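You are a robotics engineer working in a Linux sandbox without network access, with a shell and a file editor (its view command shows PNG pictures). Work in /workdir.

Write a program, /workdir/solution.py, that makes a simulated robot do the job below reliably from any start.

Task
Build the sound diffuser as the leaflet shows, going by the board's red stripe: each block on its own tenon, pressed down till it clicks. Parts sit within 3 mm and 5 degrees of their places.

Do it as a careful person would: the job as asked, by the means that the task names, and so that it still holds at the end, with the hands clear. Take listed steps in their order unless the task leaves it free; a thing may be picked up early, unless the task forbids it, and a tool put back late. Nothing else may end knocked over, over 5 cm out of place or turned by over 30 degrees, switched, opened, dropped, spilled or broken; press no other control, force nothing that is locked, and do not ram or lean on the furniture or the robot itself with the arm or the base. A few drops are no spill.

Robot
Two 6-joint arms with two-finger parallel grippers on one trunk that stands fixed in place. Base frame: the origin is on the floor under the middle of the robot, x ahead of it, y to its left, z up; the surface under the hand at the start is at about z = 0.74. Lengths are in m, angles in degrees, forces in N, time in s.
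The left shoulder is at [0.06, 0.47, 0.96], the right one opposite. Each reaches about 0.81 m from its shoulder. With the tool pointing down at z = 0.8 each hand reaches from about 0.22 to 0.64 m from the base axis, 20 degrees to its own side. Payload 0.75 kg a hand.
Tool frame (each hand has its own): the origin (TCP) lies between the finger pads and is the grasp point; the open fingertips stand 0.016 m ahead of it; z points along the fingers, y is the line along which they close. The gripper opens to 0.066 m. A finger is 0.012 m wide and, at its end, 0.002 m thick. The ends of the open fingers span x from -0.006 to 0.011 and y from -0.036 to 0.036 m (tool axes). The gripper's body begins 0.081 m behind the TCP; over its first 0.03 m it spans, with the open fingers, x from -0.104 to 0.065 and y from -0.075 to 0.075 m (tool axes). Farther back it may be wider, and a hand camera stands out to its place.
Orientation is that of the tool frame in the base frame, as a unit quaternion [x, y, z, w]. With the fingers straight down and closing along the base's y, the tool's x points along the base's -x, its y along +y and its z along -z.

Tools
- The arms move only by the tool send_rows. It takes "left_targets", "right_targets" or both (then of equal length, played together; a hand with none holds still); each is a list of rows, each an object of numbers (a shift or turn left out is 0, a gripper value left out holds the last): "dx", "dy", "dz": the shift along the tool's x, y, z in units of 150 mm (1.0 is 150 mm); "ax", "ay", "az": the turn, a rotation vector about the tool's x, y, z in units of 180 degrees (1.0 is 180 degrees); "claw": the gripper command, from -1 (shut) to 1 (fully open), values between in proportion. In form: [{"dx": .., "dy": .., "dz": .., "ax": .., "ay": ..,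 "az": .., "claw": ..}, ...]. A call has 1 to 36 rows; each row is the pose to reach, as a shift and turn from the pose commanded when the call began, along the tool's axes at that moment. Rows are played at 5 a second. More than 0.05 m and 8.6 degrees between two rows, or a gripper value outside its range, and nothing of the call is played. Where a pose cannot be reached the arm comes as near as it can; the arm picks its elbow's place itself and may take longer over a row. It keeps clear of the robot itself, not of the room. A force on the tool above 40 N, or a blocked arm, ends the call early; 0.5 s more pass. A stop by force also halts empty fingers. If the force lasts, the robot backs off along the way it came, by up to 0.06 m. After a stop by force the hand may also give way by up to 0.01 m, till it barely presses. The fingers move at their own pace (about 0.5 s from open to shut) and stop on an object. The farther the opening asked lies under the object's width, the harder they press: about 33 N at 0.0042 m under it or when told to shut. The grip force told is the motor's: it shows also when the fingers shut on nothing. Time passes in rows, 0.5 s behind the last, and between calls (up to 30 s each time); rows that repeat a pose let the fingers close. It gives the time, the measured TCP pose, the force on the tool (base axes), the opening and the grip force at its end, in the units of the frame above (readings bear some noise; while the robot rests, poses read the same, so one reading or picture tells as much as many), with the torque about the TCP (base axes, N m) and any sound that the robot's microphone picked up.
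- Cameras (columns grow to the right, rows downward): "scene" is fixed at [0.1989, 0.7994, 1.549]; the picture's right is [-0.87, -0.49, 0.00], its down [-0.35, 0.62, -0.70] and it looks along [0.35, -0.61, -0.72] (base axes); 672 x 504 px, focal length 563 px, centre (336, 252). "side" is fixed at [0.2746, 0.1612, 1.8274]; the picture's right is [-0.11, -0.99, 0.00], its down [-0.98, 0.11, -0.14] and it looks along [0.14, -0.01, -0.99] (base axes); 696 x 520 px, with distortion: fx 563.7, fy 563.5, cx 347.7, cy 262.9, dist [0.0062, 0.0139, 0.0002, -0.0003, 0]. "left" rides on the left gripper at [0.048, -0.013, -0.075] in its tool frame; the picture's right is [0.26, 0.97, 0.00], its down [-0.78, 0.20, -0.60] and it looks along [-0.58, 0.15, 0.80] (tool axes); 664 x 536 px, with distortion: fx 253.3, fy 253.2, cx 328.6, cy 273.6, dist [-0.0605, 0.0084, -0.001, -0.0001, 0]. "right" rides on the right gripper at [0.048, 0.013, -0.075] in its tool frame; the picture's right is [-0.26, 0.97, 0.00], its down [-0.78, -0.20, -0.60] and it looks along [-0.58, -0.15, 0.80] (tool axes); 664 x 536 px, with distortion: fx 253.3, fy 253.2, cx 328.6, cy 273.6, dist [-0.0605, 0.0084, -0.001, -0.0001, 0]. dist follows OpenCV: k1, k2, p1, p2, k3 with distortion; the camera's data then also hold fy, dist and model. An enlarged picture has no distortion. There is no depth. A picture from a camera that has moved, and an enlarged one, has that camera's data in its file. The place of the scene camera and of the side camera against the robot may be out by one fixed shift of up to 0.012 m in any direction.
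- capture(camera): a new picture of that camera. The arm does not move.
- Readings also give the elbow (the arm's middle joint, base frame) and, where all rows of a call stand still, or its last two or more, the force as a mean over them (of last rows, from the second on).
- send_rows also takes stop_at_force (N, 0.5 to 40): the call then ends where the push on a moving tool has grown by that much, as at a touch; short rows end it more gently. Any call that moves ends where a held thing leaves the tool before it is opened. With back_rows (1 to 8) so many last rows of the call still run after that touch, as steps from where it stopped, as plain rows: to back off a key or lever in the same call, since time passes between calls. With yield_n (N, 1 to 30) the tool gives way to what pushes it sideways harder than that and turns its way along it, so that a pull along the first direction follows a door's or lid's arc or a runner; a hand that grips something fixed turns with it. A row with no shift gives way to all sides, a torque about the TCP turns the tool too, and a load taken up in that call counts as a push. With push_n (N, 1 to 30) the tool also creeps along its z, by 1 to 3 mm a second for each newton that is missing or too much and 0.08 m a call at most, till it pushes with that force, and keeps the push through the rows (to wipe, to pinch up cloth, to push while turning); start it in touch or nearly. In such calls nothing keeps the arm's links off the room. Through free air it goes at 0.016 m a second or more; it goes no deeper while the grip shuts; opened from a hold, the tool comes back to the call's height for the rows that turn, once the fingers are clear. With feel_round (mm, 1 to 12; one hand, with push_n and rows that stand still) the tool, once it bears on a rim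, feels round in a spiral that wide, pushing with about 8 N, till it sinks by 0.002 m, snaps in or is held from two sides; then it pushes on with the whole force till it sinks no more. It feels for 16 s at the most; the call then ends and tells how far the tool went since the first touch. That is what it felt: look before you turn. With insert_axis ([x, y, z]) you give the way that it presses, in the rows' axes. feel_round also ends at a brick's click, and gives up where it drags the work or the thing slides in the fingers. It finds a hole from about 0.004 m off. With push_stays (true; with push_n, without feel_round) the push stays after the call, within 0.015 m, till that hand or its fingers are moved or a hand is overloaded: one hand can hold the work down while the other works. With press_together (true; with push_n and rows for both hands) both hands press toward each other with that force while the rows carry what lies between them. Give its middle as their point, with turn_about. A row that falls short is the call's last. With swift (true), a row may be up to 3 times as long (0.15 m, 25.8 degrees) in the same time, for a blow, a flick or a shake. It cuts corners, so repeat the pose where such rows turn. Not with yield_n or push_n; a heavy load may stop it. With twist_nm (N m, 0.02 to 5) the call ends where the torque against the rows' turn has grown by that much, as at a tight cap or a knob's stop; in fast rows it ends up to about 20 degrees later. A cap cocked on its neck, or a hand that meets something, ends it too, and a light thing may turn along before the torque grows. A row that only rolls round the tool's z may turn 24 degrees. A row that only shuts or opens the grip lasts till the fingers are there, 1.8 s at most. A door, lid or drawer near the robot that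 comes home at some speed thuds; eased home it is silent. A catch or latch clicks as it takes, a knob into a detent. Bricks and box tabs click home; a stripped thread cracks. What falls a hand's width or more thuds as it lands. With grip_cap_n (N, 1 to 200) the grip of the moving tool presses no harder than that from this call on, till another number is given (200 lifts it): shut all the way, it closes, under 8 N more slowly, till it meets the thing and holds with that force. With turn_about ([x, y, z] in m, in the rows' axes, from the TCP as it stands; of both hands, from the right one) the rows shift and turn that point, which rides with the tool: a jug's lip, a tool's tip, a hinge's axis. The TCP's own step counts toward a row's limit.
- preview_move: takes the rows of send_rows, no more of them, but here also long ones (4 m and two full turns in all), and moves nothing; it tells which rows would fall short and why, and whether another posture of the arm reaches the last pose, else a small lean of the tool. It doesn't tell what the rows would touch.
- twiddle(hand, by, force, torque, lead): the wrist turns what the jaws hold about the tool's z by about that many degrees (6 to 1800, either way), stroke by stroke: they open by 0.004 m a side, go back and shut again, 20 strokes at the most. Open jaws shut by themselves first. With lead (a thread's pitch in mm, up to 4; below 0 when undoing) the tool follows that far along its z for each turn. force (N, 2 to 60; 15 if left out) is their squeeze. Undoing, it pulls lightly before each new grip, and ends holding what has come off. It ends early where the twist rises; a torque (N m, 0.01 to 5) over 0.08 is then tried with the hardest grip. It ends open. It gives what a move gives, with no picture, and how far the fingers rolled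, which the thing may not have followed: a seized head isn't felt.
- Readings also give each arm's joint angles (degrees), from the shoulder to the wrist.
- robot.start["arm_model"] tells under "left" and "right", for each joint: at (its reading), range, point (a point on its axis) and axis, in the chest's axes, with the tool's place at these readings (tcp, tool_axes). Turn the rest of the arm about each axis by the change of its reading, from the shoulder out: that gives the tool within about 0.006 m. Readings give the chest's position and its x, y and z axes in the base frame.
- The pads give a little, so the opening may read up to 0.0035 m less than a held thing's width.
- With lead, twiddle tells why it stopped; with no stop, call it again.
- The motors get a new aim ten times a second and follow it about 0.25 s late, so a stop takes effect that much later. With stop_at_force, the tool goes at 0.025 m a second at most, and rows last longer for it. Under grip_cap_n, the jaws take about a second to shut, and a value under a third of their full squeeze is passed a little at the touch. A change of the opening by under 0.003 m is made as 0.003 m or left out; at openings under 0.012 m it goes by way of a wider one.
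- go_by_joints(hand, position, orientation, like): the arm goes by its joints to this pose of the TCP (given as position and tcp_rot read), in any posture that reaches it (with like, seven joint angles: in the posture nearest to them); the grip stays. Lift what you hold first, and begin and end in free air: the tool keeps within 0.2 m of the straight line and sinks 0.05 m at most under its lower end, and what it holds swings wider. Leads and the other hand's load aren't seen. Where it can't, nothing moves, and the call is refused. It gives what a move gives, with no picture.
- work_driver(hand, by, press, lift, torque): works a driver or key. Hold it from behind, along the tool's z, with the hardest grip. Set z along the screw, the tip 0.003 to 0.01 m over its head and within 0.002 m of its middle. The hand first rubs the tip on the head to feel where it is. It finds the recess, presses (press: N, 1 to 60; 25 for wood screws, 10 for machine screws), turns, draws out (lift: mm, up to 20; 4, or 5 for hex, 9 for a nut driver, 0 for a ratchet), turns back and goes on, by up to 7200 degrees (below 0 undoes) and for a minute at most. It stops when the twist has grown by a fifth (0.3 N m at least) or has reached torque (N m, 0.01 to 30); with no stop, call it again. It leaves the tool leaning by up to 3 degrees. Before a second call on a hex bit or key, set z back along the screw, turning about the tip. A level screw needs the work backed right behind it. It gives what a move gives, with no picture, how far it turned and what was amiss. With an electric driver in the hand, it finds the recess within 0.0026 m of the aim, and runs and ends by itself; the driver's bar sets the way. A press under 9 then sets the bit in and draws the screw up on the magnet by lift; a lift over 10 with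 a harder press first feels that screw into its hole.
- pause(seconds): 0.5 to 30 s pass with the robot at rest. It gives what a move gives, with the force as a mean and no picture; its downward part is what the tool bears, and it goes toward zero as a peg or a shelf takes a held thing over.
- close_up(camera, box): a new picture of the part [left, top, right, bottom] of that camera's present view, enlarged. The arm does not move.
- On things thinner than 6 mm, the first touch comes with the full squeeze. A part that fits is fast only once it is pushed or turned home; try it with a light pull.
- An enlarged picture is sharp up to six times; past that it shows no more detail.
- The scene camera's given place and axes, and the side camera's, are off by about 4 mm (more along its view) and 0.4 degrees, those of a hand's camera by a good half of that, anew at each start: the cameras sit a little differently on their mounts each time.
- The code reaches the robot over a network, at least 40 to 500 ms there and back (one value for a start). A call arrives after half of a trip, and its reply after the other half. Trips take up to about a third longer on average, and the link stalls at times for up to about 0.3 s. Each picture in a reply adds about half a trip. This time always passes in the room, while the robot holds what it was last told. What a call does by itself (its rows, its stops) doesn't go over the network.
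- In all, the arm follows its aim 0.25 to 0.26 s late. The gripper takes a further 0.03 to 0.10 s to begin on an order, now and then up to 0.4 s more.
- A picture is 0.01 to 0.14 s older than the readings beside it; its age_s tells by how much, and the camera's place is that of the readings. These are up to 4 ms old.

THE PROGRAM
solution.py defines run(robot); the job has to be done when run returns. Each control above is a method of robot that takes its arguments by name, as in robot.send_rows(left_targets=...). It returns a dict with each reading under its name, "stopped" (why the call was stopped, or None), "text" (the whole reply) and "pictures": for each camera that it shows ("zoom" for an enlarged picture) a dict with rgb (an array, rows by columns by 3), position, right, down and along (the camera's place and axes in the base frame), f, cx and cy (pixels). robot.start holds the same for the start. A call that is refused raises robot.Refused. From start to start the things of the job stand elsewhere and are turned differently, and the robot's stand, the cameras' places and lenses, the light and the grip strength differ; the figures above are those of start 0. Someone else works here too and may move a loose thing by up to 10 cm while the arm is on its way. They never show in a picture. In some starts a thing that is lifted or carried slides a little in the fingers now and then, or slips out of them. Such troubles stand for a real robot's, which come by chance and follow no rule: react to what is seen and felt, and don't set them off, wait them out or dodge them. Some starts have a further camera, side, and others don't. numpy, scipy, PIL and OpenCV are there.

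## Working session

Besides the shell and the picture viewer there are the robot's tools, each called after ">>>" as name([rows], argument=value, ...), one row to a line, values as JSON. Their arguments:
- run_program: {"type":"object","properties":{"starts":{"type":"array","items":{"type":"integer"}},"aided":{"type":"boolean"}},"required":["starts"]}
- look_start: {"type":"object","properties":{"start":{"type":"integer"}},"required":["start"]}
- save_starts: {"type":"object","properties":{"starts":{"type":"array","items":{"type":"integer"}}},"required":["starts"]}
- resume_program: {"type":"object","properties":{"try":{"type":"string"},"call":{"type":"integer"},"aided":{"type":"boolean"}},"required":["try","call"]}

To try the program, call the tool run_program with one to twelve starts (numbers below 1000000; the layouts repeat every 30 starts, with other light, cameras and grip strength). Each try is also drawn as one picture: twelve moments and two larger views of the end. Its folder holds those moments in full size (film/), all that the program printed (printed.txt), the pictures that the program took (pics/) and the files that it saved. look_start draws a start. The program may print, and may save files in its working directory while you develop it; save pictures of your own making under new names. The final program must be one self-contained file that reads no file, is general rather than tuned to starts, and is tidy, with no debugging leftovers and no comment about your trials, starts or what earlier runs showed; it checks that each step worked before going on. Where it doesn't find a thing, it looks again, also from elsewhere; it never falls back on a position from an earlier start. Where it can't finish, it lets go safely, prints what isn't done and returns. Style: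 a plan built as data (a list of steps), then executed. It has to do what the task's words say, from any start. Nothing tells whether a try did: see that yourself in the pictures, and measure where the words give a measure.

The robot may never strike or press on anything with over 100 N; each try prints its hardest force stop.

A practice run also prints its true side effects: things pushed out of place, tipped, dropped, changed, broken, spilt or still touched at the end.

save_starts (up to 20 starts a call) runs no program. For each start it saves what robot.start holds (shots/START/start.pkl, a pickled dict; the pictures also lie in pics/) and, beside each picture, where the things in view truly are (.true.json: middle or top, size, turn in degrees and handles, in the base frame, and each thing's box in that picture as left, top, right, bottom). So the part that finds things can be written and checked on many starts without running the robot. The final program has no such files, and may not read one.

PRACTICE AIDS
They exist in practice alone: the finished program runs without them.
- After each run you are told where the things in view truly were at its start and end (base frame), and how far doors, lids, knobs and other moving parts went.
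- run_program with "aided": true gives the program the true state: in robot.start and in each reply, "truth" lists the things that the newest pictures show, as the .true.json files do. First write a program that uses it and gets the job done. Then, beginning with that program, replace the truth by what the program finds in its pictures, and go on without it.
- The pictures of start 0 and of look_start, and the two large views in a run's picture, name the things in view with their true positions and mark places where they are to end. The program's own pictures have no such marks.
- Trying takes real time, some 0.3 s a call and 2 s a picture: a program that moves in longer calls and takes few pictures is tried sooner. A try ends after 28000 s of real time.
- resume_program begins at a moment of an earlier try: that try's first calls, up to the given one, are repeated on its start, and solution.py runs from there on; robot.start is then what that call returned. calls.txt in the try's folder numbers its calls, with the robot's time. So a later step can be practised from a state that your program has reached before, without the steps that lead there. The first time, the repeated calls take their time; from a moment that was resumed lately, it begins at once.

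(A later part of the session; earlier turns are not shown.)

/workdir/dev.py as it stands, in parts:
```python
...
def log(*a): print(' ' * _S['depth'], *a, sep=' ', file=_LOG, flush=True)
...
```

```bash
cd /workdir && cat ev.sh; grep -n -A42 "INJECTED" runs/035_start130/log.txt | sed -n 1,110p | cut -c1-200; echo ......; grep -n -B45 -A12 "does not go down" runs/035_start141/log.txt | sed -n 1,130p | cut -c1-200
```

```text
#!/bin/sh
# ev.sh run 'pattern' nth lines : events after the nth match
f=$(ls runs/$1*/log.txt); n=$(grep -n "$2" $f | sed -n "$3p" | cut -d: -f1)
tail -n +$n $f | grep -v 'follow_board\|move [lr] \|gauge\|sight_seat\|pass_edge\|bear\|find_blocks -> ()\|!! seat\|!! fit_b\|!! recover\|check_board\|draw_board\|take_stock\|clear_board()\|note_blocks\|press_home\|HEARD\|pick -> True\|    plan_move\|seat_block' | head -$4 | sed 's/ cpu.*//;s/ t[0-9]*$//' | cut -c1-${5:-150}
125:     !! sight_seat INJECTED cannot be made out
126:    !! pass_edge INJECTED cannot be made out
127:   !! seat_block INJECTED cannot be made out
128:  !! fit_block INJECTED cannot be made out
129- recover() #103 t184
130-  move l [[433.3, 309.4, 849.2] y-175.4 t179.9] off[-0.2, -0.3, -0.9, -0.1, 0.1, 0.1] F[-2.0, 1.0, -9.0] w34.2 #104
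131-  move l [[300.0, 10.0, 819.0] y124.6 t179.8] off[0.6, -0.3, -0.3, -0.2, -0.2, -0.1] F[-9.0, 19.0, 1.0] w34.2 #106
132-  move l [[300.0, 10.0, 815.0] y124.6 t179.8] off[0.2, 0.4, -0.3, 0.2, -0.0, -0.1] F[-4.0, 7.0, 4.0] w34.2 #107
133-  move l [[300.0, 10.0, 811.0] y124.6 t179.8] off[0.8, -1.0, 0.5, -0.2, -0.2, -0.1] F[1.0, -4.0, 5.0] w34.2 #108
134-  move l [[300.0, 10.0, 807.0] y124.6 t179.8] off[0.8, -0.7, -0.3, -0.1, -0.2, -0.1] F[1.0, -2.0, 5.0] w34.2 #109
135-  move l [[300.0, 10.0, 803.0] y124.6 t179.8] off[0.8, -1.1, 0.8, -0.1, -0.2, -0.1] F[4.0, -4.0, 5.0] w34.2 #110
136-  move l [[300.0, 10.0, 799.0] y124.6 t179.8] off[0.9, -1.0, 0.7, -0.1, -0.2, -0.1] F[1.0, -2.0, 5.0] w34.2 #111
137-  move l [[300.0, 10.0, 795.0] y124.6 t179.8] off[1.1, -1.4, 0.6, -0.2, -0.2, -0.1] F[2.0, -4.0, 5.0] w34.2 #112
138-  move l [[300.0, 10.0, 791.0] y124.6 t179.8] off[1.1, -0.9, 0.6, -0.2, -0.2, -0.1] F[2.0, -5.0, 4.0] w34.2 #113
139-  move l [[300.0, 10.0, 787.0] y124.6 t179.8] off[0.4, -0.3, 0.3, -0.1, -0.2, -0.1] F[3.0, -4.0, 4.0] w34.2 #114
140-  move l [[300.0, 10.0, 783.0] y124.6 t179.8] off[-0.1, 0.9, -1.6, 0.4, 0.1, -0.1] F[-9.0, 17.0, 4.0] w34.2 #115
141-  move l [[300.0, 10.0, 779.0] y124.6 t179.8] off[0.8, -1.2, 0.3, -0.1, -0.2, -0.0] F[2.0, -3.0, 5.0] w34.2 #116
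142-  move l [[300.0, 10.0, 775.0] y124.6 t179.8] off[0.4, -0.4, 0.2, -0.1, -0.2, -0.0] F[2.0, -4.0, 5.0] w34.2 #117
143-  move l [[300.0, 10.0, 771.0] y124.6 t179.8] off[-0.3, 1.4, -1.4, 0.4, 0.1, -0.0] F[-4.0, 5.0, 5.0] w34.2 #118
144-  move l [[300.0, 10.0, 767.0] y124.6 t179.8] off[-0.6, 1.6, -1.0, 0.5, 0.1, -0.0] F[-4.0, 8.0, 5.0] w34.2 #119
145-  move l [[300.0, 10.0, 763.0] y124.6 t179.8] off[0.3, -0.3, 1.2, 0.0, -0.1, -0.0] F[2.0, -2.0, 7.0] w34.2 #120
146-  move l [[300.0, 10.0, 759.0] y124.6 t179.8] off[0.4, -0.4, 5.2, -0.1, -0.2, -0.0] F[1.0, -1.0, 13.0] w34.2 #121
147-  move l [[300.0, 10.0, 819.0] y124.6 t179.8] off[0.8, -1.5, -0.3, 0.1, -0.1, -0.1] F[-0.0, -1.0, -9.0] w66.0 #123
148-  check_board() #123 t210
149-   move l [[361.7, 251.1, 1011.7] y141.8 t180.0] off[-0.3, -2.3, -0.7, 0.2, 0.2, 0.0] F[0.0, -2.0, -8.0] w66.0 #124
150-    follow_board -> <Fit [[364.6, 228.9, 762.6] y4.7 t0.4] sup0.79 seen1317> 
151-     find_blocks -> () 
152-    note_blocks -> v125 cream4 teal4 orange5 black5 
153-  take_stock([0.433, 0.309, 0.819]) #125 t212
154-   move l [[424.5, 328.7, 989.7] y156.7 t180.0] off[-0.1, -0.9, -1.1, 0.0, 0.0, -0.1] F[-13.0, 5.0, -3.0] w66.0 #126
155-     find_blocks -> () 
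156-    note_blocks -> v127 cream4 teal4 orange5 black5 
157-   scrutinise([0.433, 0.309, 0.77]) #127 t215
158-    move l [[424.5, 328.7, 1019.7] y156.7 t180.0] off[0.3, -0.5, -0.9, -0.0, -0.2, -0.1] F[-1.0, -0.0, -9.0] w66.0 #128
159-      find_blocks -> () 
160-     note_blocks -> v129 cream4 teal4 orange5 black5 
161-    move l [[412.9, 304.1, 1019.7] y-123.3 t180.0] off[0.6, -1.1, -0.1, 0.0, -0.1, -0.2] F[11.0, -5.0, 5.0] w66.0 #130
162-      find_blocks -> () 
163-     note_blocks -> v131 cream4 teal4 orange5 black5 
164-    move l [[450.7, 321.5, 1019.7] y76.7 t180.0] off[-0.3, 0.4, -0.6, 0.2, 0.0, 0.1] F[-15.0, 5.0, -6.0] w66.0 #132
165-      find_blocks -> () 
166-     note_blocks -> v133 cream4 teal4 orange5 black5 
167-     find_stray -> (<cream [0.45, 0.498, 0.758] tilt3 m0.86 e0.0>, -0.5833) cpu5.2
168-   scrutinise([0.365, 0.229, 0.762]) #133 t228
169-    move l [[361.0, 249.8, 1019.7] y141.6 t180.0] off[-0.6, -0.4, 1.6, -0.0, -0.2, -0.1] F[13.0, -9.0, 5.0] w66.0 #134
170-      find_blocks -> () 
--
227:     !! sight_seat INJECTED cannot be made out
228:    !! pass_edge INJECTED cannot be made out
229:   !! seat_block INJECTED cannot be made out
230:  !! fit_block INJECTED cannot be made out
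231- recover() #176 t306
232-  move l [[289.3, 260.3, 852.1] y95.1 t175.1] off[-1.3, 0.3, -0.6, 0.0, -0.0, -0.4] F[-1.0, 1.0, -12.0] w34.2 #177
233-  move l [[560.0, 270.0, 819.0] y154.8 t175.1] off[-0.5, 0.7, -0.9, 0.0, 0.0, -0.1] F[-19.0, 8.0, 1.0] w34.2 #179
234-  move l [[560.0, 270.0, 815.0] y154.8 t175.1] off[0.0, -1.1, -0.3, 0.1, -0.0, 0.0] F[-12.0, 5.0, 3.0] w34.2 #180
235-  move l [[560.0, 270.0, 811.0] y154.8 t175.1] off[-1.1, 0.1, -0.5, -0.0, 0.3, 0.0] F[6.0, -3.0, 5.0] w34.2 #181
236-  move l [[560.0, 270.0, 807.0] y154.8 t175.1] off[-0.1, -0.1, -1.1, 0.0, 0.1, -0.1] F[4.0, -1.0, 4.0] w34.2 #182
237-  move l [[560.0, 270.0, 803.0] y154.8 t175.1] off[-1.0, 0.2, 0.0, -0.0, -0.1, -0.1] F[6.0, -2.0, 5.0] w34.2 #183
238-  move l [[560.0, 270.0, 799.0] y154.8 t175.1] off[-0.6, -0.4, -0.7, -0.1, 0.2, 0.0] F[-17.0, 7.0, 2.0] w34.2 #184
239-  move l [[560.0, 270.0, 795.0] y154.8 t175.1] off[-0.7, -0.3, -0.1, -0.1, 0.1, -0.0] F[5.0, -2.0, 5.0] w34.2 #185
240-  move l [[560.0, 270.0, 791.0] y154.8 t175.1] off[-1.5, 0.1, -1.5, 0.1, 0.4, -0.1] F[-5.0, 2.0, 4.0] w34.2 #186
241-  move l [[560.0, 270.0, 787.0] y154.8 t175.1] off[-0.6, 0.1, -0.0, 0.0, 0.1, -0.0] F[3.0, -1.0, 6.0] w34.2 #187
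242-  move l [[560.0, 270.0, 783.0] y154.8 t175.1] off[-0.1, 0.1, -1.2, 0.1, -0.0, -0.1] F[-1.0, 1.0, 5.0] w34.2 #188
243-  move l [[560.0, 270.0, 779.0] y154.8 t175.1] off[-0.1, 0.1, 0.1, 0.0, 0.0, 0.4] F[-2.0, 1.0, 3.0] w34.2 #189
244-  move l [[560.0, 270.0, 775.0] y154.8 t175.1] off[-0.3, -0.0, 0.4, 0.0, -0.1, 0.3] F[4.0, -2.0, 5.0] w34.2 #190
245-  move l [[560.0, 270.0, 771.0] y154.8 t175.1] off[-0.7, -0.6, -0.2, 0.0, 0.2, -0.2] F[-18.0, 8.0, 5.0] w34.2 #191
246-  move l [[560.0, 270.0, 767.0] y154.8 t175.1] off[-0.5, -0.4, 0.8, -0.1, 0.1, -0.0] F[6.0, -2.0, 4.0] w34.2 #192
247-  move l [[560.0, 270.0, 763.0] y154.8 t175.1] off[1.5, -1.0, 3.0, -0.2, -0.5, -0.0] F[-15.0, 6.0, 6.0] w34.2 #193
248-  move l [[560.0, 270.0, 759.0] y154.8 t175.1] off[1.8, -1.1, 6.8, -0.1, -0.6, -0.0] F[-16.0, 8.0, 10.0] w34.2 #194
249-  move l [[560.0, 270.0, 819.0] y154.8 t175.1] off[-1.1, -0.1, -0.2, 0.0, -0.0, 0.0] F[-3.0, 2.0, -8.0] w66.0 #196
250-  check_board() #196 t332
251-   move l [[361.9, 252.3, 1011.7] y142.0 t180.0] off[-0.5, -0.8, -0.2, -0.2, -0.2, 0.1] F[13.0, -8.0, 2.0] w66.0 #197
252-    follow_board -> <Fit [[364.4, 228.8, 761.7] y4.9 t0.3] sup0.85 seen1406> 
253-     find_blocks -> (<cream [0.558, 0.267, 0.752] tilt0 m0.94 e0.0>) 
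254-    note_blocks -> v198 cream4 teal4 orange5 black5 
255-  take_stock([0.289, 0.26, 0.822]) #198 t334
256-   move l [[287.3, 281.3, 989.7] y137.5 t180.0] off[0.7, -0.3, 0.8, -0.0, 0.0, -0.1] F[11.0, -8.0, 4.0] w66.0 #199
257-     find_blocks -> () 
258-    note_blocks -> v200 cream4 teal4 orange5 black5 
259-  clear_board() #200 t337
260-  draw_board() #200 t337
261-   check_board() #200 t337
262-    move l [[360.9, 249.7, 1011.7] y141.6 t180.0] off[-0.6, -0.3, -0.5, 0.1, -0.2, -0.1] F[-12.0, 9.0, -7.0] w66.0 #201
263-     follow_board -> <Fit [[364.2, 229.0, 761.8] y4.9 t0.2] sup0.85 seen1407> 
264-      find_blocks -> () 
265-     note_blocks -> v202 cream4 teal4 orange5 black5 
266- fit_block((1, 0)) #202 t339
267-  pick(<cream [0.558, 0.267, 0.752] tilt0 m0.97 e1.0>, <G left skew0 cost0.1>) #202 t339
268-   move l [[556.4, 267.6, 837.1] y156.7 t175.0] off[-0.8, 2.1, 0.9, 0.0, 0.1, -0.1] F[-17.0, 7.0, 2.0] w66.0 #203
269-     find_blocks -> () 
270-    note_blocks -> v205 cream4 teal4 orange5 black5 
271-   !! pick the cream block is not where it was
272-  !! fit_block the cream block is not where it was
--
377:   !! put_down INJECTED cannot be made out
378:  !! fit_block INJECTED cannot be made out
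379- recover() #277 t442
380-  move l [[341.4, 10.6, 823.3] y90.1 t155.0] off[-0.3, 0.0, 0.2, -0.1, -0.2, -0.3] F[-2.0, 1.0, -8.0] w34.2 #278
381-  move l [[620.0, 250.0, 819.0] y149.7 t154.9] off[-0.6, 0.3, -0.5, -0.0, -0.0, -0.1] F[-18.0, 8.0, 2.0] w34.2 #280
382-  move l [[620.0, 250.0, 815.0] y149.7 t154.9] off[1.0, 0.4, 0.0, 0.1, -0.0, 0.0] F[-7.0, 3.0, 3.0] w34.2 #281
383-  move l [[620.0, 250.0, 811.0] y149.7 t154.9] off[-0.4, 0.1, -0.8, 0.1, -0.1, 0.0] F[6.0, -1.0, 6.0] w34.2 #282
384-  move l [[620.0, 250.0, 807.0] y149.7 t154.9] off[0.2, 0.0, -1.2, -0.1, 0.2, -0.1] F[-20.0, 6.0, 3.0] w34.2 #283
385-  move l [[620.0, 250.0, 803.0] y149.7 t154.9] off[-0.4, 0.5, -0.9, -0.0, 0.2, 0.0] F[6.0, -2.0, 4.0] w34.2 #284
386-  move l [[620.0, 250.0, 799.0] y149.7 t154.9] off[-1.2, 0.8, -2.1, 0.1, 0.4, 0.1] F[4.0, -1.0, 4.0] w34.2 #285
387-  move l [[620.0, 250.0, 795.0] y149.7 t154.9] off[-1.2, 0.8, -1.1, 0.1, 0.5, 0.1] F[-16.0, 7.0, 4.0] w34.2 #286
388-  move l [[620.0, 250.0, 791.0] y149.7 t154.9] off[-0.4, -0.1, -0.9, -0.2, 0.1, 0.1] F[1.0, -1.0, 5.0] w34.2 #287
389-  move l [[620.0, 250.0, 787.0] y149.7 t154.9] off[-0.6, 0.4, -1.2, 0.0, 0.3, 0.1] F[-16.0, 6.0, 4.0] w34.2 #288
390-  move l [[620.0, 250.0, 783.0] y149.7 t154.9] off[-0.6, 0.4, -1.0, 0.1, 0.3, 0.1] F[2.0, 0.0, 4.0] w34.2 #289
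391-  move l [[620.0, 250.0, 779.0] y149.7 t154.9] off[-0.8, 0.5, -0.7, 0.1, 0.3, 0.2] F[5.0, -2.0, 4.0] w34.2 #290
392-  move l [[620.0, 250.0, 775.0] y149.7 t154.9] off[-0.6, 0.5, -0.7, 0.2, 0.1, -0.2] F[-10.0, 4.0, 4.0] w34.2 #291
......
904-    move l [[367.0, 212.2, 848.8] y15.4 t175.0] off[0.8, -1.9, 5.4, -0.3, -0.3, 0.0] F[3.0, -4.0, 17.0] w33.9 #679
905-    move l [[367.0, 212.7, 839.8] y15.4 t175.0] off[2.0, -3.3, 12.6, -0.9, -1.0, -0.0] F[-1.0, 0.0, 26.0] w33.9 #680
906-    bear 9 F [-1.0, 1.0, 12.0] z 852.3
907-    bear 9 F [0.0, -2.0, 13.0] z 852.3
908-    move l [[366.3, 211.1, 856.8] y15.4 t175.0] off[1.0, -0.4, 0.5, 0.0, 0.1, 0.1] F[-1.0, 2.0, -10.0] w33.9 #683
909-      gauge -> [[4.8, -0.3, 31.4] y89.6 t174.9] before0.48 sup0.80 fits1 
910-      follow_board -> <Fit [[333.6, 202.3, 761.5] y15.2 t0.4] sup0.76 seen1568> 
911-     sight_seat -> ([[367.1, 211.2, 829.4] y14.7 t175.2], [ -0.62   1.89 -27.96   0.62   0.02  -0.77]) 
912-    move l [[364.9, 212.1, 844.4] y14.7 t175.2] off[2.8, -1.5, 8.0, -0.6, -0.3, 0.3] F[0.0, 1.0, 20.0] w33.9 #685
913-    move l [[364.1, 212.2, 835.4] y14.7 t175.2] off[4.2, -1.7, 15.6, -1.0, -1.1, 0.3] F[-3.0, 5.0, 26.0] w33.9 #686
914-    bear 9 F [-4.0, 3.0, 13.0] z 851.0
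915-    bear 9 F [-2.0, 3.0, 13.0] z 851.0
916-    move l [[367.1, 211.2, 852.4] y14.7 t175.2] off[0.7, -1.3, 0.4, -0.1, 0.1, 0.1] F[-12.0, 9.0, -0.0] w33.9 #689
917-      gauge -> [[4.8, -0.3, 31.4] y89.6 t174.9] before0.77 sup0.78 fits1 
918-      follow_board -> <Fit [[333.6, 202.4, 761.5] y15.1 t0.4] sup0.76 seen1565> 
919-     sight_seat -> ([[367.0, 211.3, 829.4] y14.7 t175.2], [ -1.28   2.1  -23.46   0.17   0.04  -0.09]) 
920-    move l [[365.8, 211.2, 844.4] y14.7 t175.2] off[3.0, -2.1, 6.6, -0.5, -0.3, 0.2] F[5.0, -4.0, 20.0] w33.9 #691
921-    move l [[365.3, 211.5, 835.4] y14.7 t175.2] off[4.2, -2.1, 12.6, -1.1, -1.2, 0.2] F[3.0, -2.0, 27.0] w33.9 #692
922-    bear 9 F [6.0, -3.0, 18.0] z 848.0
923-    bear 9 F [5.0, -4.0, 17.0] z 848.0
924-    move l [[367.0, 211.3, 852.4] y14.7 t175.2] off[-0.5, -0.6, -0.5, -0.2, 0.1, 0.4] F[-6.0, 7.0, -4.0] w33.9 #695
925-      gauge -> [[3.9, -0.3, 27.4] y89.7 t175.4] before0.46 sup0.78 fits1 
926-      follow_board -> <Fit [[333.4, 202.1, 761.5] y15.1 t0.4] sup0.76 seen1547> 
927-     sight_seat -> ([[367.2, 210.9, 825.3] y14.9 t175.8], [  0.87   1.84 -26.67   0.91  -0.34  -0.24]) 
928-    move l [[364.7, 214.0, 840.3] y14.9 t175.8] off[1.7, -3.8, 7.9, -0.6, -0.4, 0.2] F[4.0, -3.0, 21.0] w33.9 #697
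929-    move l [[364.9, 214.9, 831.3] y14.9 t175.8] off[2.5, -4.6, 16.2, -1.2, -1.0, -0.1] F[-5.0, 2.0, 28.0] w33.9 #698
930-    bear 9 F [2.0, -0.0, 18.0] z 847.4
931-    bear 9 F [1.0, 0.0, 14.0] z 847.4
932-    move l [[367.2, 210.9, 848.3] y14.9 t175.8] off[0.9, -1.1, 0.1, -0.0, 0.2, -0.0] F[-6.0, 6.0, 1.0] w34.2 #701
933-      gauge -> [[3.9, -0.3, 27.4] y89.7 t175.4] before0.77 sup0.77 fits1 
934-      follow_board -> <Fit [[333.8, 202.3, 761.3] y15.1 t0.4] sup0.77 seen1532> 
935-     sight_seat -> ([[367.6, 211.1, 825.1] y14.8 t175.8], [ -1.21   2.11 -23.15   0.15  -0.02   0.07]) 
936-    move l [[368.5, 214.4, 840.1] y14.8 t175.8] off[1.0, -4.7, 7.5, -0.7, -0.5, -0.3] F[4.0, -5.0, 19.0] w34.2 #703
937-    move l [[368.9, 215.3, 831.1] y14.8 t175.8] off[2.2, -5.4, 14.5, -1.2, -1.1, -0.1] F[-4.0, 2.0, 26.0] w34.2 #704
938-    bear 9 F [-2.0, 0.0, 15.0] z 845.6
939-    bear 9 F [0.0, -0.0, 15.0] z 845.6
940-    move l [[367.6, 211.1, 848.1] y14.8 t175.8] off[-0.2, -0.2, 0.2, -0.1, 0.0, -0.1] F[-9.0, 8.0, -2.0] w34.2 #707
941-      gauge -> [[3.1, -0.3, 24.7] y90.2 t175.7] before0.49 sup0.82 fits1 
942-      follow_board -> <Fit [[333.6, 202.3, 761.5] y15.1 t0.4] sup0.76 seen1528> 
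943-     sight_seat -> ([[367.8, 210.9, 822.6] y15.3 t176.2], [  0.27   1.48 -25.85   0.9   -0.22   0.51]) 
944-    move l [[363.3, 213.5, 837.6] y15.3 t176.2] off[4.0, -3.2, 8.2, -0.9, -0.4, -0.1] F[7.0, -3.0, 20.0] w34.2 #709
945-    move l [[362.4, 213.4, 828.6] y15.3 t176.2] off[5.4, -3.2, 14.4, -1.3, -1.4, 0.0] F[4.0, 0.0, 28.0] w34.2 #710
946-    bear 9 F [-1.0, 1.0, 13.0] z 843.1
947-    bear 9 F [-1.0, 2.0, 13.0] z 843.2
948-    move l [[367.8, 210.9, 845.6] y15.3 t176.2] off[-0.1, -0.1, -0.6, -0.0, 0.1, 0.2] F[-11.0, 10.0, -1.0] w34.2 #713
949:    !! pass_edge the block does not go down into its place
950:   !! seat_block the block does not go down into its place
951:  !! fit_block the block does not go down into its place
952- recover() #713 t1009
953-  move l [[367.7, 210.7, 905.0] y15.5 t176.1] off[0.6, -1.7, 0.6, -0.2, 0.2, -0.2] F[-0.0, 1.0, -9.0] w34.2 #714
954-   gauge -> [[2.5, -0.3, 22.0] y90.3 t176.8] before0.74 sup0.85 fits1 
955-   plan_move -> (<G left skew0 cost0.0>, [[500.0, 230.0, 776.0] y60.0 t0.0]) 
956-  put_down(left, [[500.0, 230.0, 776.0] y60.0 t0.0]) #715 t1011
957-   move l [[501.6, 230.1, 823.1] y150.3 t176.8] off[0.8, -1.0, -1.1, 0.0, 0.1, -0.0] F[-15.0, 7.0, 1.0] w34.2 #716
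958-    gauge -> [[2.5, -0.3, 22.0] y90.3 t176.8] before0.76 sup0.79 fits1 
959-   move l [[501.6, 230.1, 808.1] y150.3 t176.8] off[-1.1, 0.4, 0.1, -0.0, -0.0, 0.2] F[4.0, -2.0, 4.0] w34.2 #718
960-   move l [[501.6, 230.1, 794.1] y150.3 t176.8] off[0.8, -0.3, 5.2, -0.2, -0.4, 0.1] F[-8.0, 4.0, 8.0] w34.2 #719
961-   move l [[501.6, 230.1, 828.1] y150.3 t176.8] off[-0.5, -0.1, 0.0, -0.0, 0.0, 0.0] F[-2.0, 1.0, -8.0] w65.1 #721
962-  check_board() #721 t1023
963-   move l [[501.1, 230.0, 849.3] y150.3 t176.8] off[-1.5, 0.6, 0.1, -0.0, 0.0, -0.1] F[-2.0, 1.0, -9.0] w65.1 #722
```

View /workdir/runs/035_start141/film.png

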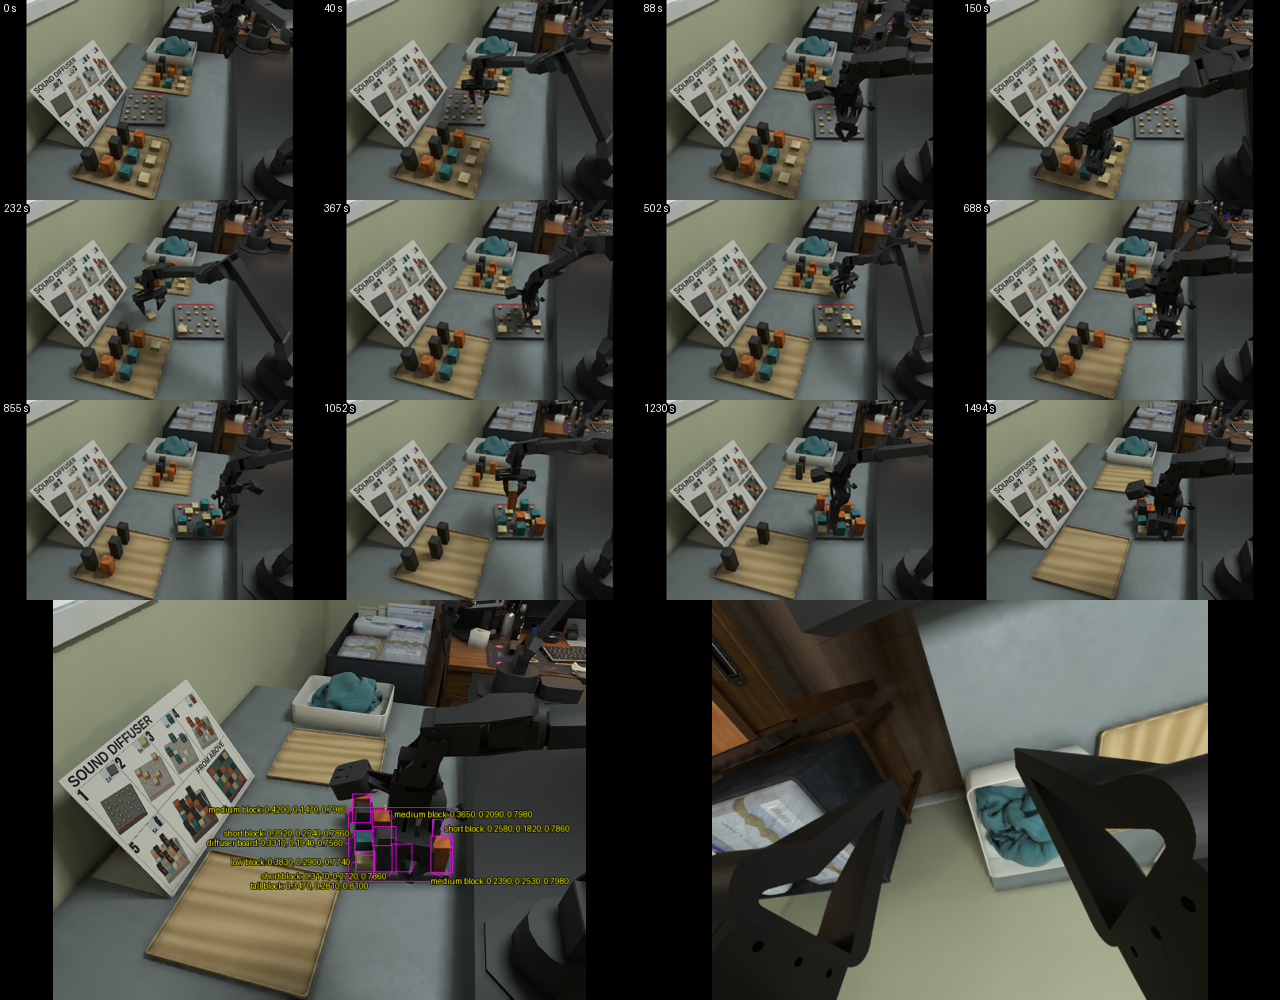

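```bash
cd /workdir && sed -n 868,905p runs/035_start141/log.txt | cut -c1-170; grep -c "does not go down\|has not gone onto" runs/03[2-5]*/printed.txt | grep -v ":0"; ls runs | tail -50 | tr '\n' ' '
```

```text
      follow_board -> <Fit [[333.7, 202.3, 761.2] y15.1 t0.5] sup0.81 seen1532> 
     sight_seat -> ([[366.4, 210.9, 833.1] y15.4 t175.1], [  0.32   0.52 -80.34   0.11  -0.04   0.02]) 
    move l [[366.4, 210.9, 909.1] y15.4 t175.1] off[0.1, -0.9, 0.1, -0.2, -0.1, 0.0] F[2.0, -2.0, 6.0] w33.9 #659
    move l [[366.4, 211.2, 900.1] y15.4 t175.1] off[-0.7, -0.3, -1.0, -0.0, 0.1, 0.1] F[0.0, -0.0, 4.0] w33.9 #660
    pass_edge -> [[366.4, 210.9, 833.1] y15.4 t175.1] 
   pass_edge(left, (2, 3), [[0.0, 0.0, 0.0] y-90.0 t0.0], 0.024, False) #660 t947
      gauge -> [[5.9, -0.6, 35.2] y90.3 t174.6] before0.83 sup0.85 fits1 
      follow_board -> <Fit [[333.6, 202.3, 761.2] y15.1 t0.4] sup0.81 seen1542> 
     sight_seat -> ([[366.4, 210.9, 833.1] y15.4 t175.0], [  0.15   0.35 -65.61   0.1    0.17  -0.01]) 
    move l [[366.4, 210.9, 867.1] y15.4 t175.0] off[-0.4, 0.4, -0.5, 0.1, -0.0, -0.0] F[2.0, -2.0, 5.0] w33.9 #662
      gauge -> [[5.9, -0.6, 35.2] y90.3 t174.6] before0.80 sup0.82 fits1 
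      follow_board -> <Fit [[333.5, 202.6, 761.4] y15.1 t0.5] sup0.78 seen1586> 
     sight_seat -> ([[366.2, 211.2, 833.2] y15.4 t175.1], [ -0.18   0.12 -33.25  -0.07   0.08   0.05]) 
    move l [[366.2, 211.2, 861.2] y15.4 t175.1] off[0.1, -0.2, -0.5, 0.2, 0.1, -0.0] F[3.0, -1.0, 5.0] w33.9 #664
    move l [[366.2, 211.3, 852.2] y15.4 t175.1] off[-0.2, -0.2, -0.5, 0.1, 0.1, 0.0] F[3.0, -2.0, 4.0] w33.9 #665
    pass_edge -> [[366.2, 211.2, 833.2] y15.4 t175.1] 
   pass_edge(left, (2, 3), [[0.0, 0.0, 0.0] y-90.0 t0.0], 0.011, False) #665 t952
      gauge -> [[5.9, -0.6, 35.2] y90.3 t174.6] before0.78 sup0.80 fits1 
      follow_board -> <Fit [[333.5, 202.3, 761.5] y15.1 t0.4] sup0.75 seen1601> 
     sight_seat -> ([[366.3, 211.0, 833.4] y15.4 t175.0], [ -0.1    0.21 -18.25  -0.1    0.12  -0.05]) 
    move l [[366.3, 211.0, 848.4] y15.4 t175.0] off[-0.3, -0.3, -0.4, 0.1, 0.1, -0.1] F[2.0, -2.0, 4.0] w33.9 #667
    move l [[366.4, 211.2, 839.4] y15.4 t175.0] off[0.3, -0.9, 4.4, -0.2, -0.0, 0.2] F[1.0, -3.0, 16.0] w33.9 #668
    bear 9 F [5.0, -3.0, 18.0] z 843.7
    bear 9 F [5.0, -4.0, 18.0] z 843.7
    move l [[366.3, 211.0, 856.4] y15.4 t175.0] off[0.1, -0.9, 1.4, 0.0, 0.1, 0.0] F[-2.0, 0.0, -10.0] w33.9 #671
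      gauge -> [[5.9, -0.6, 35.2] y90.3 t174.6] before0.79 sup0.81 fits1 
      follow_board -> <Fit [[333.7, 202.4, 761.5] y15.1 t0.4] sup0.75 seen1602> 
     sight_seat -> ([[366.5, 211.2, 833.3] y15.4 t175.0], [ -0.52   1.52 -24.67   0.11   0.    -0.02]) 
    move l [[366.6, 211.3, 848.3] y15.4 t175.0] off[2.0, -1.6, 8.3, -0.4, -0.5, 0.0] F[1.0, -1.0, 20.0] w33.9 #673
    move l [[365.7, 211.9, 839.3] y15.4 t175.0] off[3.7, -1.5, 14.6, -0.8, -1.2, 0.1] F[-0.0, 2.0, 28.0] w33.9 #674
    bear 9 F [3.0, -2.0, 16.0] z 853.8
    bear 9 F [2.0, -3.0, 16.0] z 853.7
    move l [[366.5, 211.2, 856.3] y15.4 t175.0] off[-0.4, -0.2, -1.2, -0.0, 0.2, 0.1] F[-10.0, 9.0, -0.0] w33.9 #677
      gauge -> [[5.9, -0.6, 35.2] y90.3 t174.6] before0.78 sup0.82 fits1 
      follow_board -> <Fit [[333.6, 202.3, 761.9] y15.1 t0.5] sup0.75 seen1610> 
     sight_seat -> ([[366.3, 211.1, 833.8] y15.4 t175.0], [ -0.26   0.85 -22.03   0.11  -0.01  -0.09]) 
    move l [[367.0, 212.2, 848.8] y15.4 t175.0] off[0.8, -1.9, 5.4, -0.3, -0.3, 0.0] F[3.0, -4.0, 17.0] w33.9 #679
    move l [[367.0, 212.7, 839.8] y15.4 t175.0] off[2.0, -3.3, 12.6, -0.9, -1.0, -0.0] F[-1.0, 0.0, 26.0] w33.9 #680
runs/032_start65/printed.txt:1
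runs/033_start74/printed.txt:8
runs/034_start92/printed.txt:1
runs/034_start97/printed.txt:1
runs/035_start141/printed.txt:1
024_start25 024_start26 024_start27 024_start28 024_start29 025_start17 026_start20 027_start28 028_start22 029_start20 030_start22 031_start17 032_start60 032_start61 032_start62 032_start63 032_start64 032_start65 032_start66 032_start67 032_start68 032_start69 032_start70 032_start71 033_start72 033_start73 033_start74 033_start75 033_start76 033_start77 033_start78 033_start79 033_start80 033_start81 033_start82 033_start83 034_start123 034_start74 034_start84 034_start85 034_start86 034_start87 034_start88 034_start89 034_start90 034_start91 034_start92 034_start97 035_start130 035_start141 
```

```bash
cd /workdir && for r in 032_start65 034_start92 034_start97; do echo == $r; n=$(grep -n "!! pass_edge the block does not go\|!! seat_block the block has not gone" runs/$r/log.txt | head -1 | cut -d: -f1); s=$(head -$n runs/$r/log.txt | grep -n "seat_block(" | tail -1 | cut -d: -f1); sed -n "${s},${n}p" runs/$r/log.txt | grep -v "follow_board\|pass_edge ->" | sed 's/ y[-0-9.]* t[0-9.]*\]/]/g' | head -48 | cut -c1-150; done
```

```text
== 032_start65
  seat_block((0, 0)) #599 t819
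   move l [[397.8, 242.5, 880.0]] off[0.4, 1.5, -3.0, 0.0, 0.3, -0.2] F[14.0, -8.0, -3.0] w33.9 #600
   pass_edge(left, (0, 0), [[0.0, 0.0, 0.0]], 0.024, True) #600 t821
      gauge -> [[2.8, 0.2, 37.0]] before0.00 sup0.78 fits27 
     sight_seat -> ([[396.7, 242.4, 832.7]], [ -0.81  -1.73 -44.46  -0.28  -0.53   0.04]) 
    move l [[396.7, 242.4, 860.7]] off[-0.5, 0.3, -0.7, 0.1, 0.3, -0.2] F[2.0, -1.0, 5.0] w33.9 #602
    move l [[396.9, 242.3, 851.7]] off[0.2, -0.4, 0.2, -0.1, 0.0, 0.2] F[2.0, -1.0, 6.0] w33.9 #603
   pass_edge(left, (0, 0), [[0.0, 0.0, 0.0]], 0.011, False) #603 t825
      gauge -> [[2.8, 0.2, 37.0]] before0.82 sup0.83 fits1 
     sight_seat -> ([[397.6, 242.4, 832.5]], [ -0.17   0.59 -19.62  -0.02   0.61  -0.25]) 
    move l [[397.6, 242.4, 847.5]] off[1.2, -0.7, 0.3, -0.2, -0.1, 0.2] F[-10.0, 5.0, 1.0] w33.9 #605
    move l [[397.2, 242.7, 838.5]] off[2.3, -1.0, 5.2, -0.3, -0.5, 0.1] F[5.0, -2.0, 16.0] w33.9 #606
    bear 9 F [4.0, -1.0, 17.0] z 843.5
    bear 9 F [4.0, -0.0, 16.0] z 843.5
    move l [[397.6, 242.4, 855.5]] off[-0.0, -0.4, -1.5, -0.0, 0.0, 0.2] F[-0.0, 0.0, -10.0] w33.9 #609
      gauge -> [[2.8, 0.2, 37.0]] before0.81 sup0.82 fits1 
     sight_seat -> ([[396.3, 242.3, 833.1]], [ -0.26   0.75 -21.27   0.05  -0.68  -0.09]) 
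    move l [[395.8, 242.6, 848.1]] off[-0.5, -1.4, 0.7, -0.1, -0.1, 0.1] F[2.0, -1.0, 5.0] w33.9 #611
    move l [[396.2, 243.0, 839.1]] off[0.4, -1.5, 4.3, -0.3, -0.3, 0.1] F[1.0, -2.0, 18.0] w33.9 #612
    bear 9 F [9.0, -6.0, 18.0] z 843.4
    bear 9 F [8.0, -7.0, 18.0] z 843.4
    move l [[396.3, 242.3, 856.1]] off[-0.6, 0.1, -0.6, 0.0, -0.0, -0.0] F[-0.0, 1.0, -10.0] w33.9 #615
      gauge -> [[2.8, 0.2, 37.0]] before0.81 sup0.82 fits1 
     sight_seat -> ([[397.0, 242.4, 832.3]], [  0.74   0.01 -23.25  -0.15   0.41  -0.04]) 
    move l [[395.5, 243.0, 847.3]] off[-0.3, 0.2, 0.4, -0.1, -0.4, -0.0] F[2.0, -1.0, 5.0] w33.9 #617
    move l [[395.6, 242.7, 838.3]] off[0.1, 0.6, 5.2, 0.1, -0.1, -0.1] F[-12.0, 9.0, 13.0] w33.9 #618
    bear 9 F [6.0, -2.0, 18.0] z 843.4
    bear 9 F [4.0, -3.0, 16.0] z 843.3
    move l [[397.0, 242.4, 855.3]] off[-0.1, -0.8, -1.0, -0.1, 0.3, -0.1] F[-0.0, -1.0, -10.0] w33.9 #621
      gauge -> [[2.8, 0.2, 37.0]] before0.82 sup0.83 fits1 
     sight_seat -> ([[397.3, 242.6, 832.4]], [  0.52   0.97 -22.37   0.03  -0.14   0.06]) 
    move l [[398.9, 243.1, 847.4]] off[-0.2, -0.3, -0.3, -0.3, -0.1, 0.0] F[1.0, -1.0, 4.0] w33.9 #623
    move l [[398.9, 243.1, 838.4]] off[0.7, -0.6, 4.7, -0.3, -0.3, -0.0] F[-2.0, 1.0, 15.0] w33.9 #624
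    bear 9 F [6.0, -3.0, 16.0] z 843.1
    bear 9 F [5.0, -4.0, 17.0] z 843.1
    move l [[397.3, 242.6, 855.4]] off[1.0, -0.1, -0.4, -0.0, 0.2, 0.1] F[0.0, 0.0, -9.0] w33.9 #627
      gauge -> [[2.8, 0.2, 37.0]] before0.79 sup0.81 fits1 
     sight_seat -> ([[396.4, 242.3, 833.0]], [ -1.04   0.6  -22.24   0.15  -0.63   0.01]) 
    move l [[396.4, 244.1, 848.0]] off[-0.4, -0.4, -0.6, -0.2, -0.2, -0.0] F[3.0, -1.0, 5.0] w33.9 #629
    move l [[396.5, 244.2, 839.0]] off[-0.4, -0.4, 4.2, -0.2, -0.2, 0.1] F[-5.0, 2.0, 13.0] w33.9 #630
    bear 9 F [5.0, -2.0, 17.0] z 843.2
    bear 9 F [4.0, -3.0, 18.0] z 843.2
    move l [[396.4, 242.3, 856.0]] off[-0.4, -1.4, -0.1, 0.0, -0.0, 0.3] F[-0.0, 2.0, -8.0] w33.9 #633
      gauge -> [[2.8, 0.2, 37.0]] before0.80 sup0.82 fits1 
     sight_seat -> ([[397.1, 242.5, 832.4]], [  0.26   1.68 -23.67  -0.19   0.44  -0.33]) 
    move l [[397.4, 241.4, 847.4]] off[0.3, -0.6, -0.3, -0.0, 0.0, 0.1] F[-2.0, 0.0, 5.0] w33.9 #635
    move l [[397.2, 241.5, 838.4]] off[1.1, -1.0, 4.6, -0.3, -0.4, 0.2] F[-0.0, 1.0, 16.0] w33.9 #636
    bear 9 F [5.0, -3.0, 17.0] z 842.9
== 034_start92
  seat_block((4, 0)) #843 t1246
   move l [[399.1, 94.1, 952.8]] off[-0.2, 0.7, -3.7, 0.1, -0.1, 0.1] F[15.0, -17.0, 0.0] w34.3 #844
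   pass_edge(left, (4, 0), [[0.0, 0.0, 0.0]], 0.072, True) #844 t1248
      gauge -> [[9.0, -0.5, 46.3]] before0.00 sup0.84 fits1 
     sight_seat -> ([[400.2, 96.5, 855.1]], [  3.61   1.06 -93.74   0.12  -1.34   0.3 ]) 
    move l [[400.2, 96.5, 937.1]] off[0.4, 1.3, -2.8, 0.0, -0.1, 0.1] F[10.0, -9.0, 3.0] w34.3 #846
      gauge -> [[9.0, -0.5, 46.3]] before0.82 sup0.83 fits1 
     sight_seat -> ([[399.9, 96.0, 855.0]], [ -1.13  -2.52 -79.17   0.04   0.07  -0.22]) 
    move l [[399.9, 96.0, 931.0]] off[1.1, -0.2, 0.1, -0.1, -0.3, 0.1] F[-12.0, 14.0, -2.0] w34.3 #848
    move l [[399.5, 96.1, 922.0]] off[0.7, 0.3, -0.4, 0.0, -0.1, -0.1] F[2.0, -2.0, 5.0] w34.3 #849
   pass_edge(left, (4, 0), [[0.0, 0.0, 0.0]], 0.048, False) #849 t1254
      gauge -> [[9.0, -0.5, 46.3]] before0.83 sup0.83 fits1 
     sight_seat -> ([[399.0, 95.5, 854.9]], [ -0.83  -1.54 -66.59  -0.05  -0.17  -0.02]) 
    move l [[399.0, 95.5, 906.9]] off[1.6, 0.6, 0.4, 0.2, 0.2, 0.1] F[3.0, -2.0, 7.0] w34.3 #851
    move l [[398.4, 95.2, 897.9]] off[1.9, -1.3, 3.5, -0.2, -0.1, -0.0] F[7.0, -7.0, 12.0] w34.0 #852
    bear 9 F [6.0, -8.0, 15.0] z 901.1
    bear 9 F [5.0, -6.0, 15.0] z 901.1
    move l [[399.0, 95.5, 914.9]] off[0.4, 0.3, -0.4, -0.0, -0.3, -0.2] F[-1.0, 1.0, -10.0] w34.0 #855
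      gauge -> [[10.2, -0.4, 45.8]] before0.59 sup0.75 fits1 
     sight_seat -> ([[399.0, 96.0, 854.6]], [ -0.72  -3.79 -60.04  -2.07   0.2   -0.  ]) 
    move l [[399.0, 96.0, 912.6]] off[0.3, -0.8, -0.3, 0.0, -0.0, 0.0] F[16.0, -17.0, -1.0] w34.0 #857
      gauge -> [[10.2, -0.4, 45.8]] before0.82 sup0.83 fits1 
     sight_seat -> ([[399.1, 96.3, 854.6]], [ -0.59  -0.04 -57.79  -0.07   0.04  -0.04]) 
    move l [[398.4, 96.0, 906.6]] off[0.8, -0.3, -0.0, -0.0, -0.1, -0.2] F[3.0, -3.0, 5.0] w34.0 #859
    move l [[398.4, 96.2, 897.6]] off[0.3, -0.6, 0.0, -0.1, -0.0, -0.1] F[3.0, -4.0, 5.0] w34.0 #860
   pass_edge(left, (4, 0), [[0.0, 0.0, 0.0]], 0.011, False) #860 t1266
      gauge -> [[10.2, -0.4, 45.8]] before0.86 sup0.86 fits1 
     sight_seat -> ([[398.5, 95.4, 854.7]], [ -0.28  -0.33 -43.01   0.13  -0.03   0.08]) 
    move l [[398.5, 95.4, 875.7]] off[1.4, -1.2, 0.6, -0.1, -0.1, 0.0] F[3.0, -3.0, 6.0] w34.0 #862
      gauge -> [[10.2, -0.4, 45.8]] before0.86 sup0.85 fits1 
     sight_seat -> ([[398.1, 95.6, 854.9]], [ -2.09   0.91 -21.27   0.18  -0.02  -0.09]) 
    move l [[398.1, 95.6, 869.9]] off[0.5, 0.0, 0.1, -0.2, 0.0, 0.0] F[3.0, -4.0, 6.0] w34.0 #864
    move l [[397.9, 95.5, 860.9]] off[0.9, -0.9, 3.9, -0.4, -0.1, 0.1] F[3.0, -3.0, 13.0] w34.0 #865
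    bear 9 F [6.0, -6.0, 18.0] z 864.8
    bear 9 F [5.0, -6.0, 17.0] z 864.7
    move l [[398.1, 95.6, 877.9]] off[1.6, -0.9, -0.5, -0.0, 0.0, -0.0] F[-1.0, 1.0, -10.0] w34.0 #868
      gauge -> [[10.2, -0.4, 45.8]] before0.83 sup0.84 fits1 
     sight_seat -> ([[398.2, 95.5, 854.7]], [ -1.36   0.27 -22.82  -0.03  -0.15   0.07]) 
    move l [[398.0, 95.5, 869.7]] off[1.1, -0.8, 0.6, -0.1, 0.1, 0.0] F[3.0, -3.0, 6.0] w34.0 #870
    move l [[397.6, 95.8, 860.7]] off[1.8, -2.0, 4.1, -0.5, -0.1, 0.1] F[7.0, -8.0, 14.0] w34.0 #871
    bear 9 F [5.0, -5.0, 16.0] z 864.9
    bear 9 F [5.0, -4.0, 15.0] z 864.9
    move l [[398.2, 95.5, 877.7]] off[0.6, -1.3, -1.0, 0.1, 0.2, 0.0] F[-2.0, -0.0, -10.0] w34.0 #874
      gauge -> [[10.2, -0.4, 45.8]] before0.81 sup0.84 fits1 
     sight_seat -> ([[398.4, 95.4, 854.4]], [ -0.68   0.84 -22.26  -0.03  -0.11  -0.02]) 
    move l [[397.7, 97.2, 869.4]] off[0.5, -2.3, 1.4, -0.5, -0.3, 0.0] F[8.0, -10.0, 2.0] w34.0 #876
    move l [[397.7, 98.0, 860.4]] off[0.1, -3.1, 3.9, -0.6, -0.1, 0.2] F[6.0, -7.0, 15.0] w34.0 #877
    bear 9 F [7.0, -7.0, 17.0] z 864.5
== 034_start97
  seat_block((4, 1)) #381 t575
   move l [[253.4, 321.6, 853.9]] off[0.9, 1.1, 0.8, -0.3, -0.2, 0.1] F[10.0, -10.0, -4.0] w33.9 #382
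   pass_edge(left, (4, 1), [[0.0, 0.0, 0.0]], 0.024, True) #382 t578
      gauge -> [[0.6, -0.0, 22.2]] before0.00 sup0.78 fits27 
     sight_seat -> ([[253.8, 321.6, 807.0]], [ -0.92  -0.67 -47.63   0.3    0.16  -0.08]) 
    move l [[253.8, 321.6, 841.0]] off[-0.5, 0.8, -0.9, 0.0, -0.0, 0.1] F[2.0, -1.0, 7.0] w33.9 #384
      gauge -> [[0.6, -0.0, 22.2]] before0.80 sup0.80 fits1 
     sight_seat -> ([[253.8, 321.7, 806.9]], [  0.35  -0.08 -33.16   0.13   0.03  -0.16]) 
    move l [[253.8, 321.7, 834.9]] off[0.2, 0.2, -0.2, 0.1, 0.1, 0.1] F[1.0, -0.0, 6.0] w33.9 #386
    move l [[253.7, 321.6, 825.9]] off[1.0, -0.3, -0.2, 0.0, 0.1, -0.1] F[2.0, -2.0, 8.0] w33.9 #387
   pass_edge(left, (4, 1), [[0.0, 0.0, 0.0]], 0.011, False) #387 t583
      gauge -> [[0.6, -0.0, 22.2]] before0.80 sup0.80 fits1 
     sight_seat -> ([[253.9, 321.7, 807.0]], [ -0.99   1.14 -18.81   0.1    0.1    0.07]) 
    move l [[253.9, 321.7, 822.0]] off[1.3, -0.3, -0.5, 0.0, -0.0, -0.0] F[2.0, -2.0, 7.0] w33.9 #389
    move l [[253.4, 321.8, 813.0]] off[2.8, -1.1, 4.1, -0.1, -0.5, -0.1] F[2.0, 3.0, 24.0] w33.9 #390
    bear 9 F [0.0, 0.0, 18.0] z 817.0
    bear 9 F [-1.0, -1.0, 19.0] z 817.0
    move l [[253.9, 321.7, 830.0]] off[1.4, -0.7, 0.9, 0.0, -0.3, 0.1] F[-3.0, 1.0, -12.0] w33.9 #393
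      gauge -> [[0.6, -0.0, 22.2]] before0.74 sup0.80 fits1 
     sight_seat -> ([[253.7, 321.5, 807.0]], [ -1.93   1.58 -24.15   0.16   0.37  -0.02]) 
    move l [[253.2, 321.6, 822.0]] off[2.7, 1.5, 3.5, 0.2, -0.6, -0.3] F[2.0, 4.0, 21.0] w33.9 #395
    move l [[252.3, 321.0, 813.0]] off[3.0, 5.3, 1.8, 0.9, -0.4, -0.3] F[6.0, 9.0, 22.0] w33.9 #396
    bear 9 F [1.0, 1.0, 16.0] z 814.6
    bear 9 F [-1.0, -1.0, 17.0] z 814.5
   move l [[253.7, 321.5, 807.0]] off[1.9, 2.8, 3.6, 0.5, -0.3, -0.6] F[-1.0, 8.0, 22.0] w33.9 #399
     gauge -> [[10.1, -0.3, 13.2]] before0.11 sup0.64 fits27 
    sight_seat -> ([[255.1, 311.3, 795.8]], [ -1.32  -8.27 -13.69   6.78   1.21   0.07]) 
   !! seat_block the block has not gone onto its tenon
```

```bash
cd /workdir && cat > t25.py <<'EOF'
import re, glob, sys, collections
H = collections.defaultdict(collections.Counter); det=[]
for path in sorted(p for a in sys.argv[1:] for p in glob.glob(f'runs/{a}*/log.txt')):
    L = open(path).read().split('\n'); cur=None
    for i,l in enumerate(L):
        m = re.search(r'pass_edge\(left, (\(\d, \d\)), .*\], ([0-9.]+), (True|False)\)', l)
        if m: cur=dict(cell=m[1], edge=m[2], n=1, i=i, bear=False, hs=[]); continue
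        if cur:
            if 'bear 9' in l: cur['bear']=True
            elif 'sight_seat ->' in l:
                if cur['bear']: cur['n']+=1; cur['hs'].append(l.split('], [')[-1].split()[2])
                cur['bear']=False
            elif 'pass_edge ->' in l or '!! pass_edge' in l:
                k = cur['n'] if '->' in l else 'X:'+l.split('pass_edge')[1][:22]
                H['tenon' if cur['edge']=='0.011' else 'other'][k]+=1
                if cur['n']>2: det.append((path[5:-8], cur['cell'], cur['edge'], k, cur['i'], cur['hs']))
                cur=None
for k in H: print(k, dict(H[k]))
for d in det: print(*d)
EOF
python3 t25.py 033 034 035
```

```text
tenon {1: 448, 3: 4, 'X: the block does not go': 10, 2: 29, 6: 1, 4: 1, 'X: INJECTED cannot be ma': 4}
other {1: 587, 3: 1, 6: 2, 2: 1, 'X: INJECTED cannot be ma': 2}
033_start72 (4, 4) 0.011 3 837 ['-25.16', '-24.12']
033_start74 (2, 0) 0.011 X: the block does not go 434 ['-21.88', '-22.08', '-22.81', '-22.66', '-21.45', '-21.38', '-21.39']
033_start74 (2, 0) 0.011 X: the block does not go 555 ['-21.63', '-21.79', '-22.01', '-22.82', '-22.57', '-22.61', '-22.27']
033_start74 (2, 0) 0.011 X: the block does not go 673 ['-22.26', '-22.08', '-23.18', '-22.31', '-22.29', '-22.36', '-22.13']
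033_start74 (2, 0) 0.011 X: the block does not go 791 ['-22.02', '-21.36', '-21.81', '-22.34', '-21.51', '-21.91', '-23.41']
033_start74 (2, 0) 0.011 X: the block does not go 909 ['-20.87', '-21.43', '-22.', '-21.44', '-21.91', '-21.58', '-22.25']
033_start74 (2, 0) 0.011 X: the block does not go 1027 ['-21.71', '-21.48', '-22.82', '-20.93', '-22.2', '-21.54', '-21.82']
033_start74 (2, 0) 0.011 X: the block does not go 1145 ['-22.54', '-23.35', '-22.23', '-22.19', '-23.27', '-23.12', '-22.81']
033_start74 (2, 0) 0.011 X: the block does not go 1263 ['-22.53', '-24.08', '-24.61', '-23.06', '-23.55', '-23.89', '-24.75']
033_start80 (4, 4) 0.011 3 818 ['-20.5', '-21.19']
034_start74 (1, 1) 0.011 3 880 ['-23.37', '-23.29']
034_start84 (4, 1) 0.011 3 509 ['-23.18', '-23.06']
034_start86 (3, 1) 0.024 3 703 ['-34.67', '-35.8']
034_start86 (3, 1) 0.011 6 726 ['-23.53', '-22.37', '-21.66', '-23.03', '-21.57']
034_start88 (2, 4) 0.072 6 1047 ['-83.55', '-82.61', '-83.44', '-83.89', '-84.31']
034_start89 (4, 0) 0.011 4 1094 ['-23.22', '-24.69', '-24.64']
034_start92 (1, 1) 0.024 6 901 ['-33.32', '-35.86', '-35.48', '-34.97', '-35.06']
034_start92 (4, 0) 0.011 X: the block does not go 1153 ['-22.82', '-22.26', '-23.84', '-22.77', '-22.5', '-24.31', '-22.62']
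035_start141 (2, 3) 0.011 X: the block does not go 883 ['-24.67', '-22.03', '-27.96', '-23.46', '-26.67', '-23.15', '-25.85']
```

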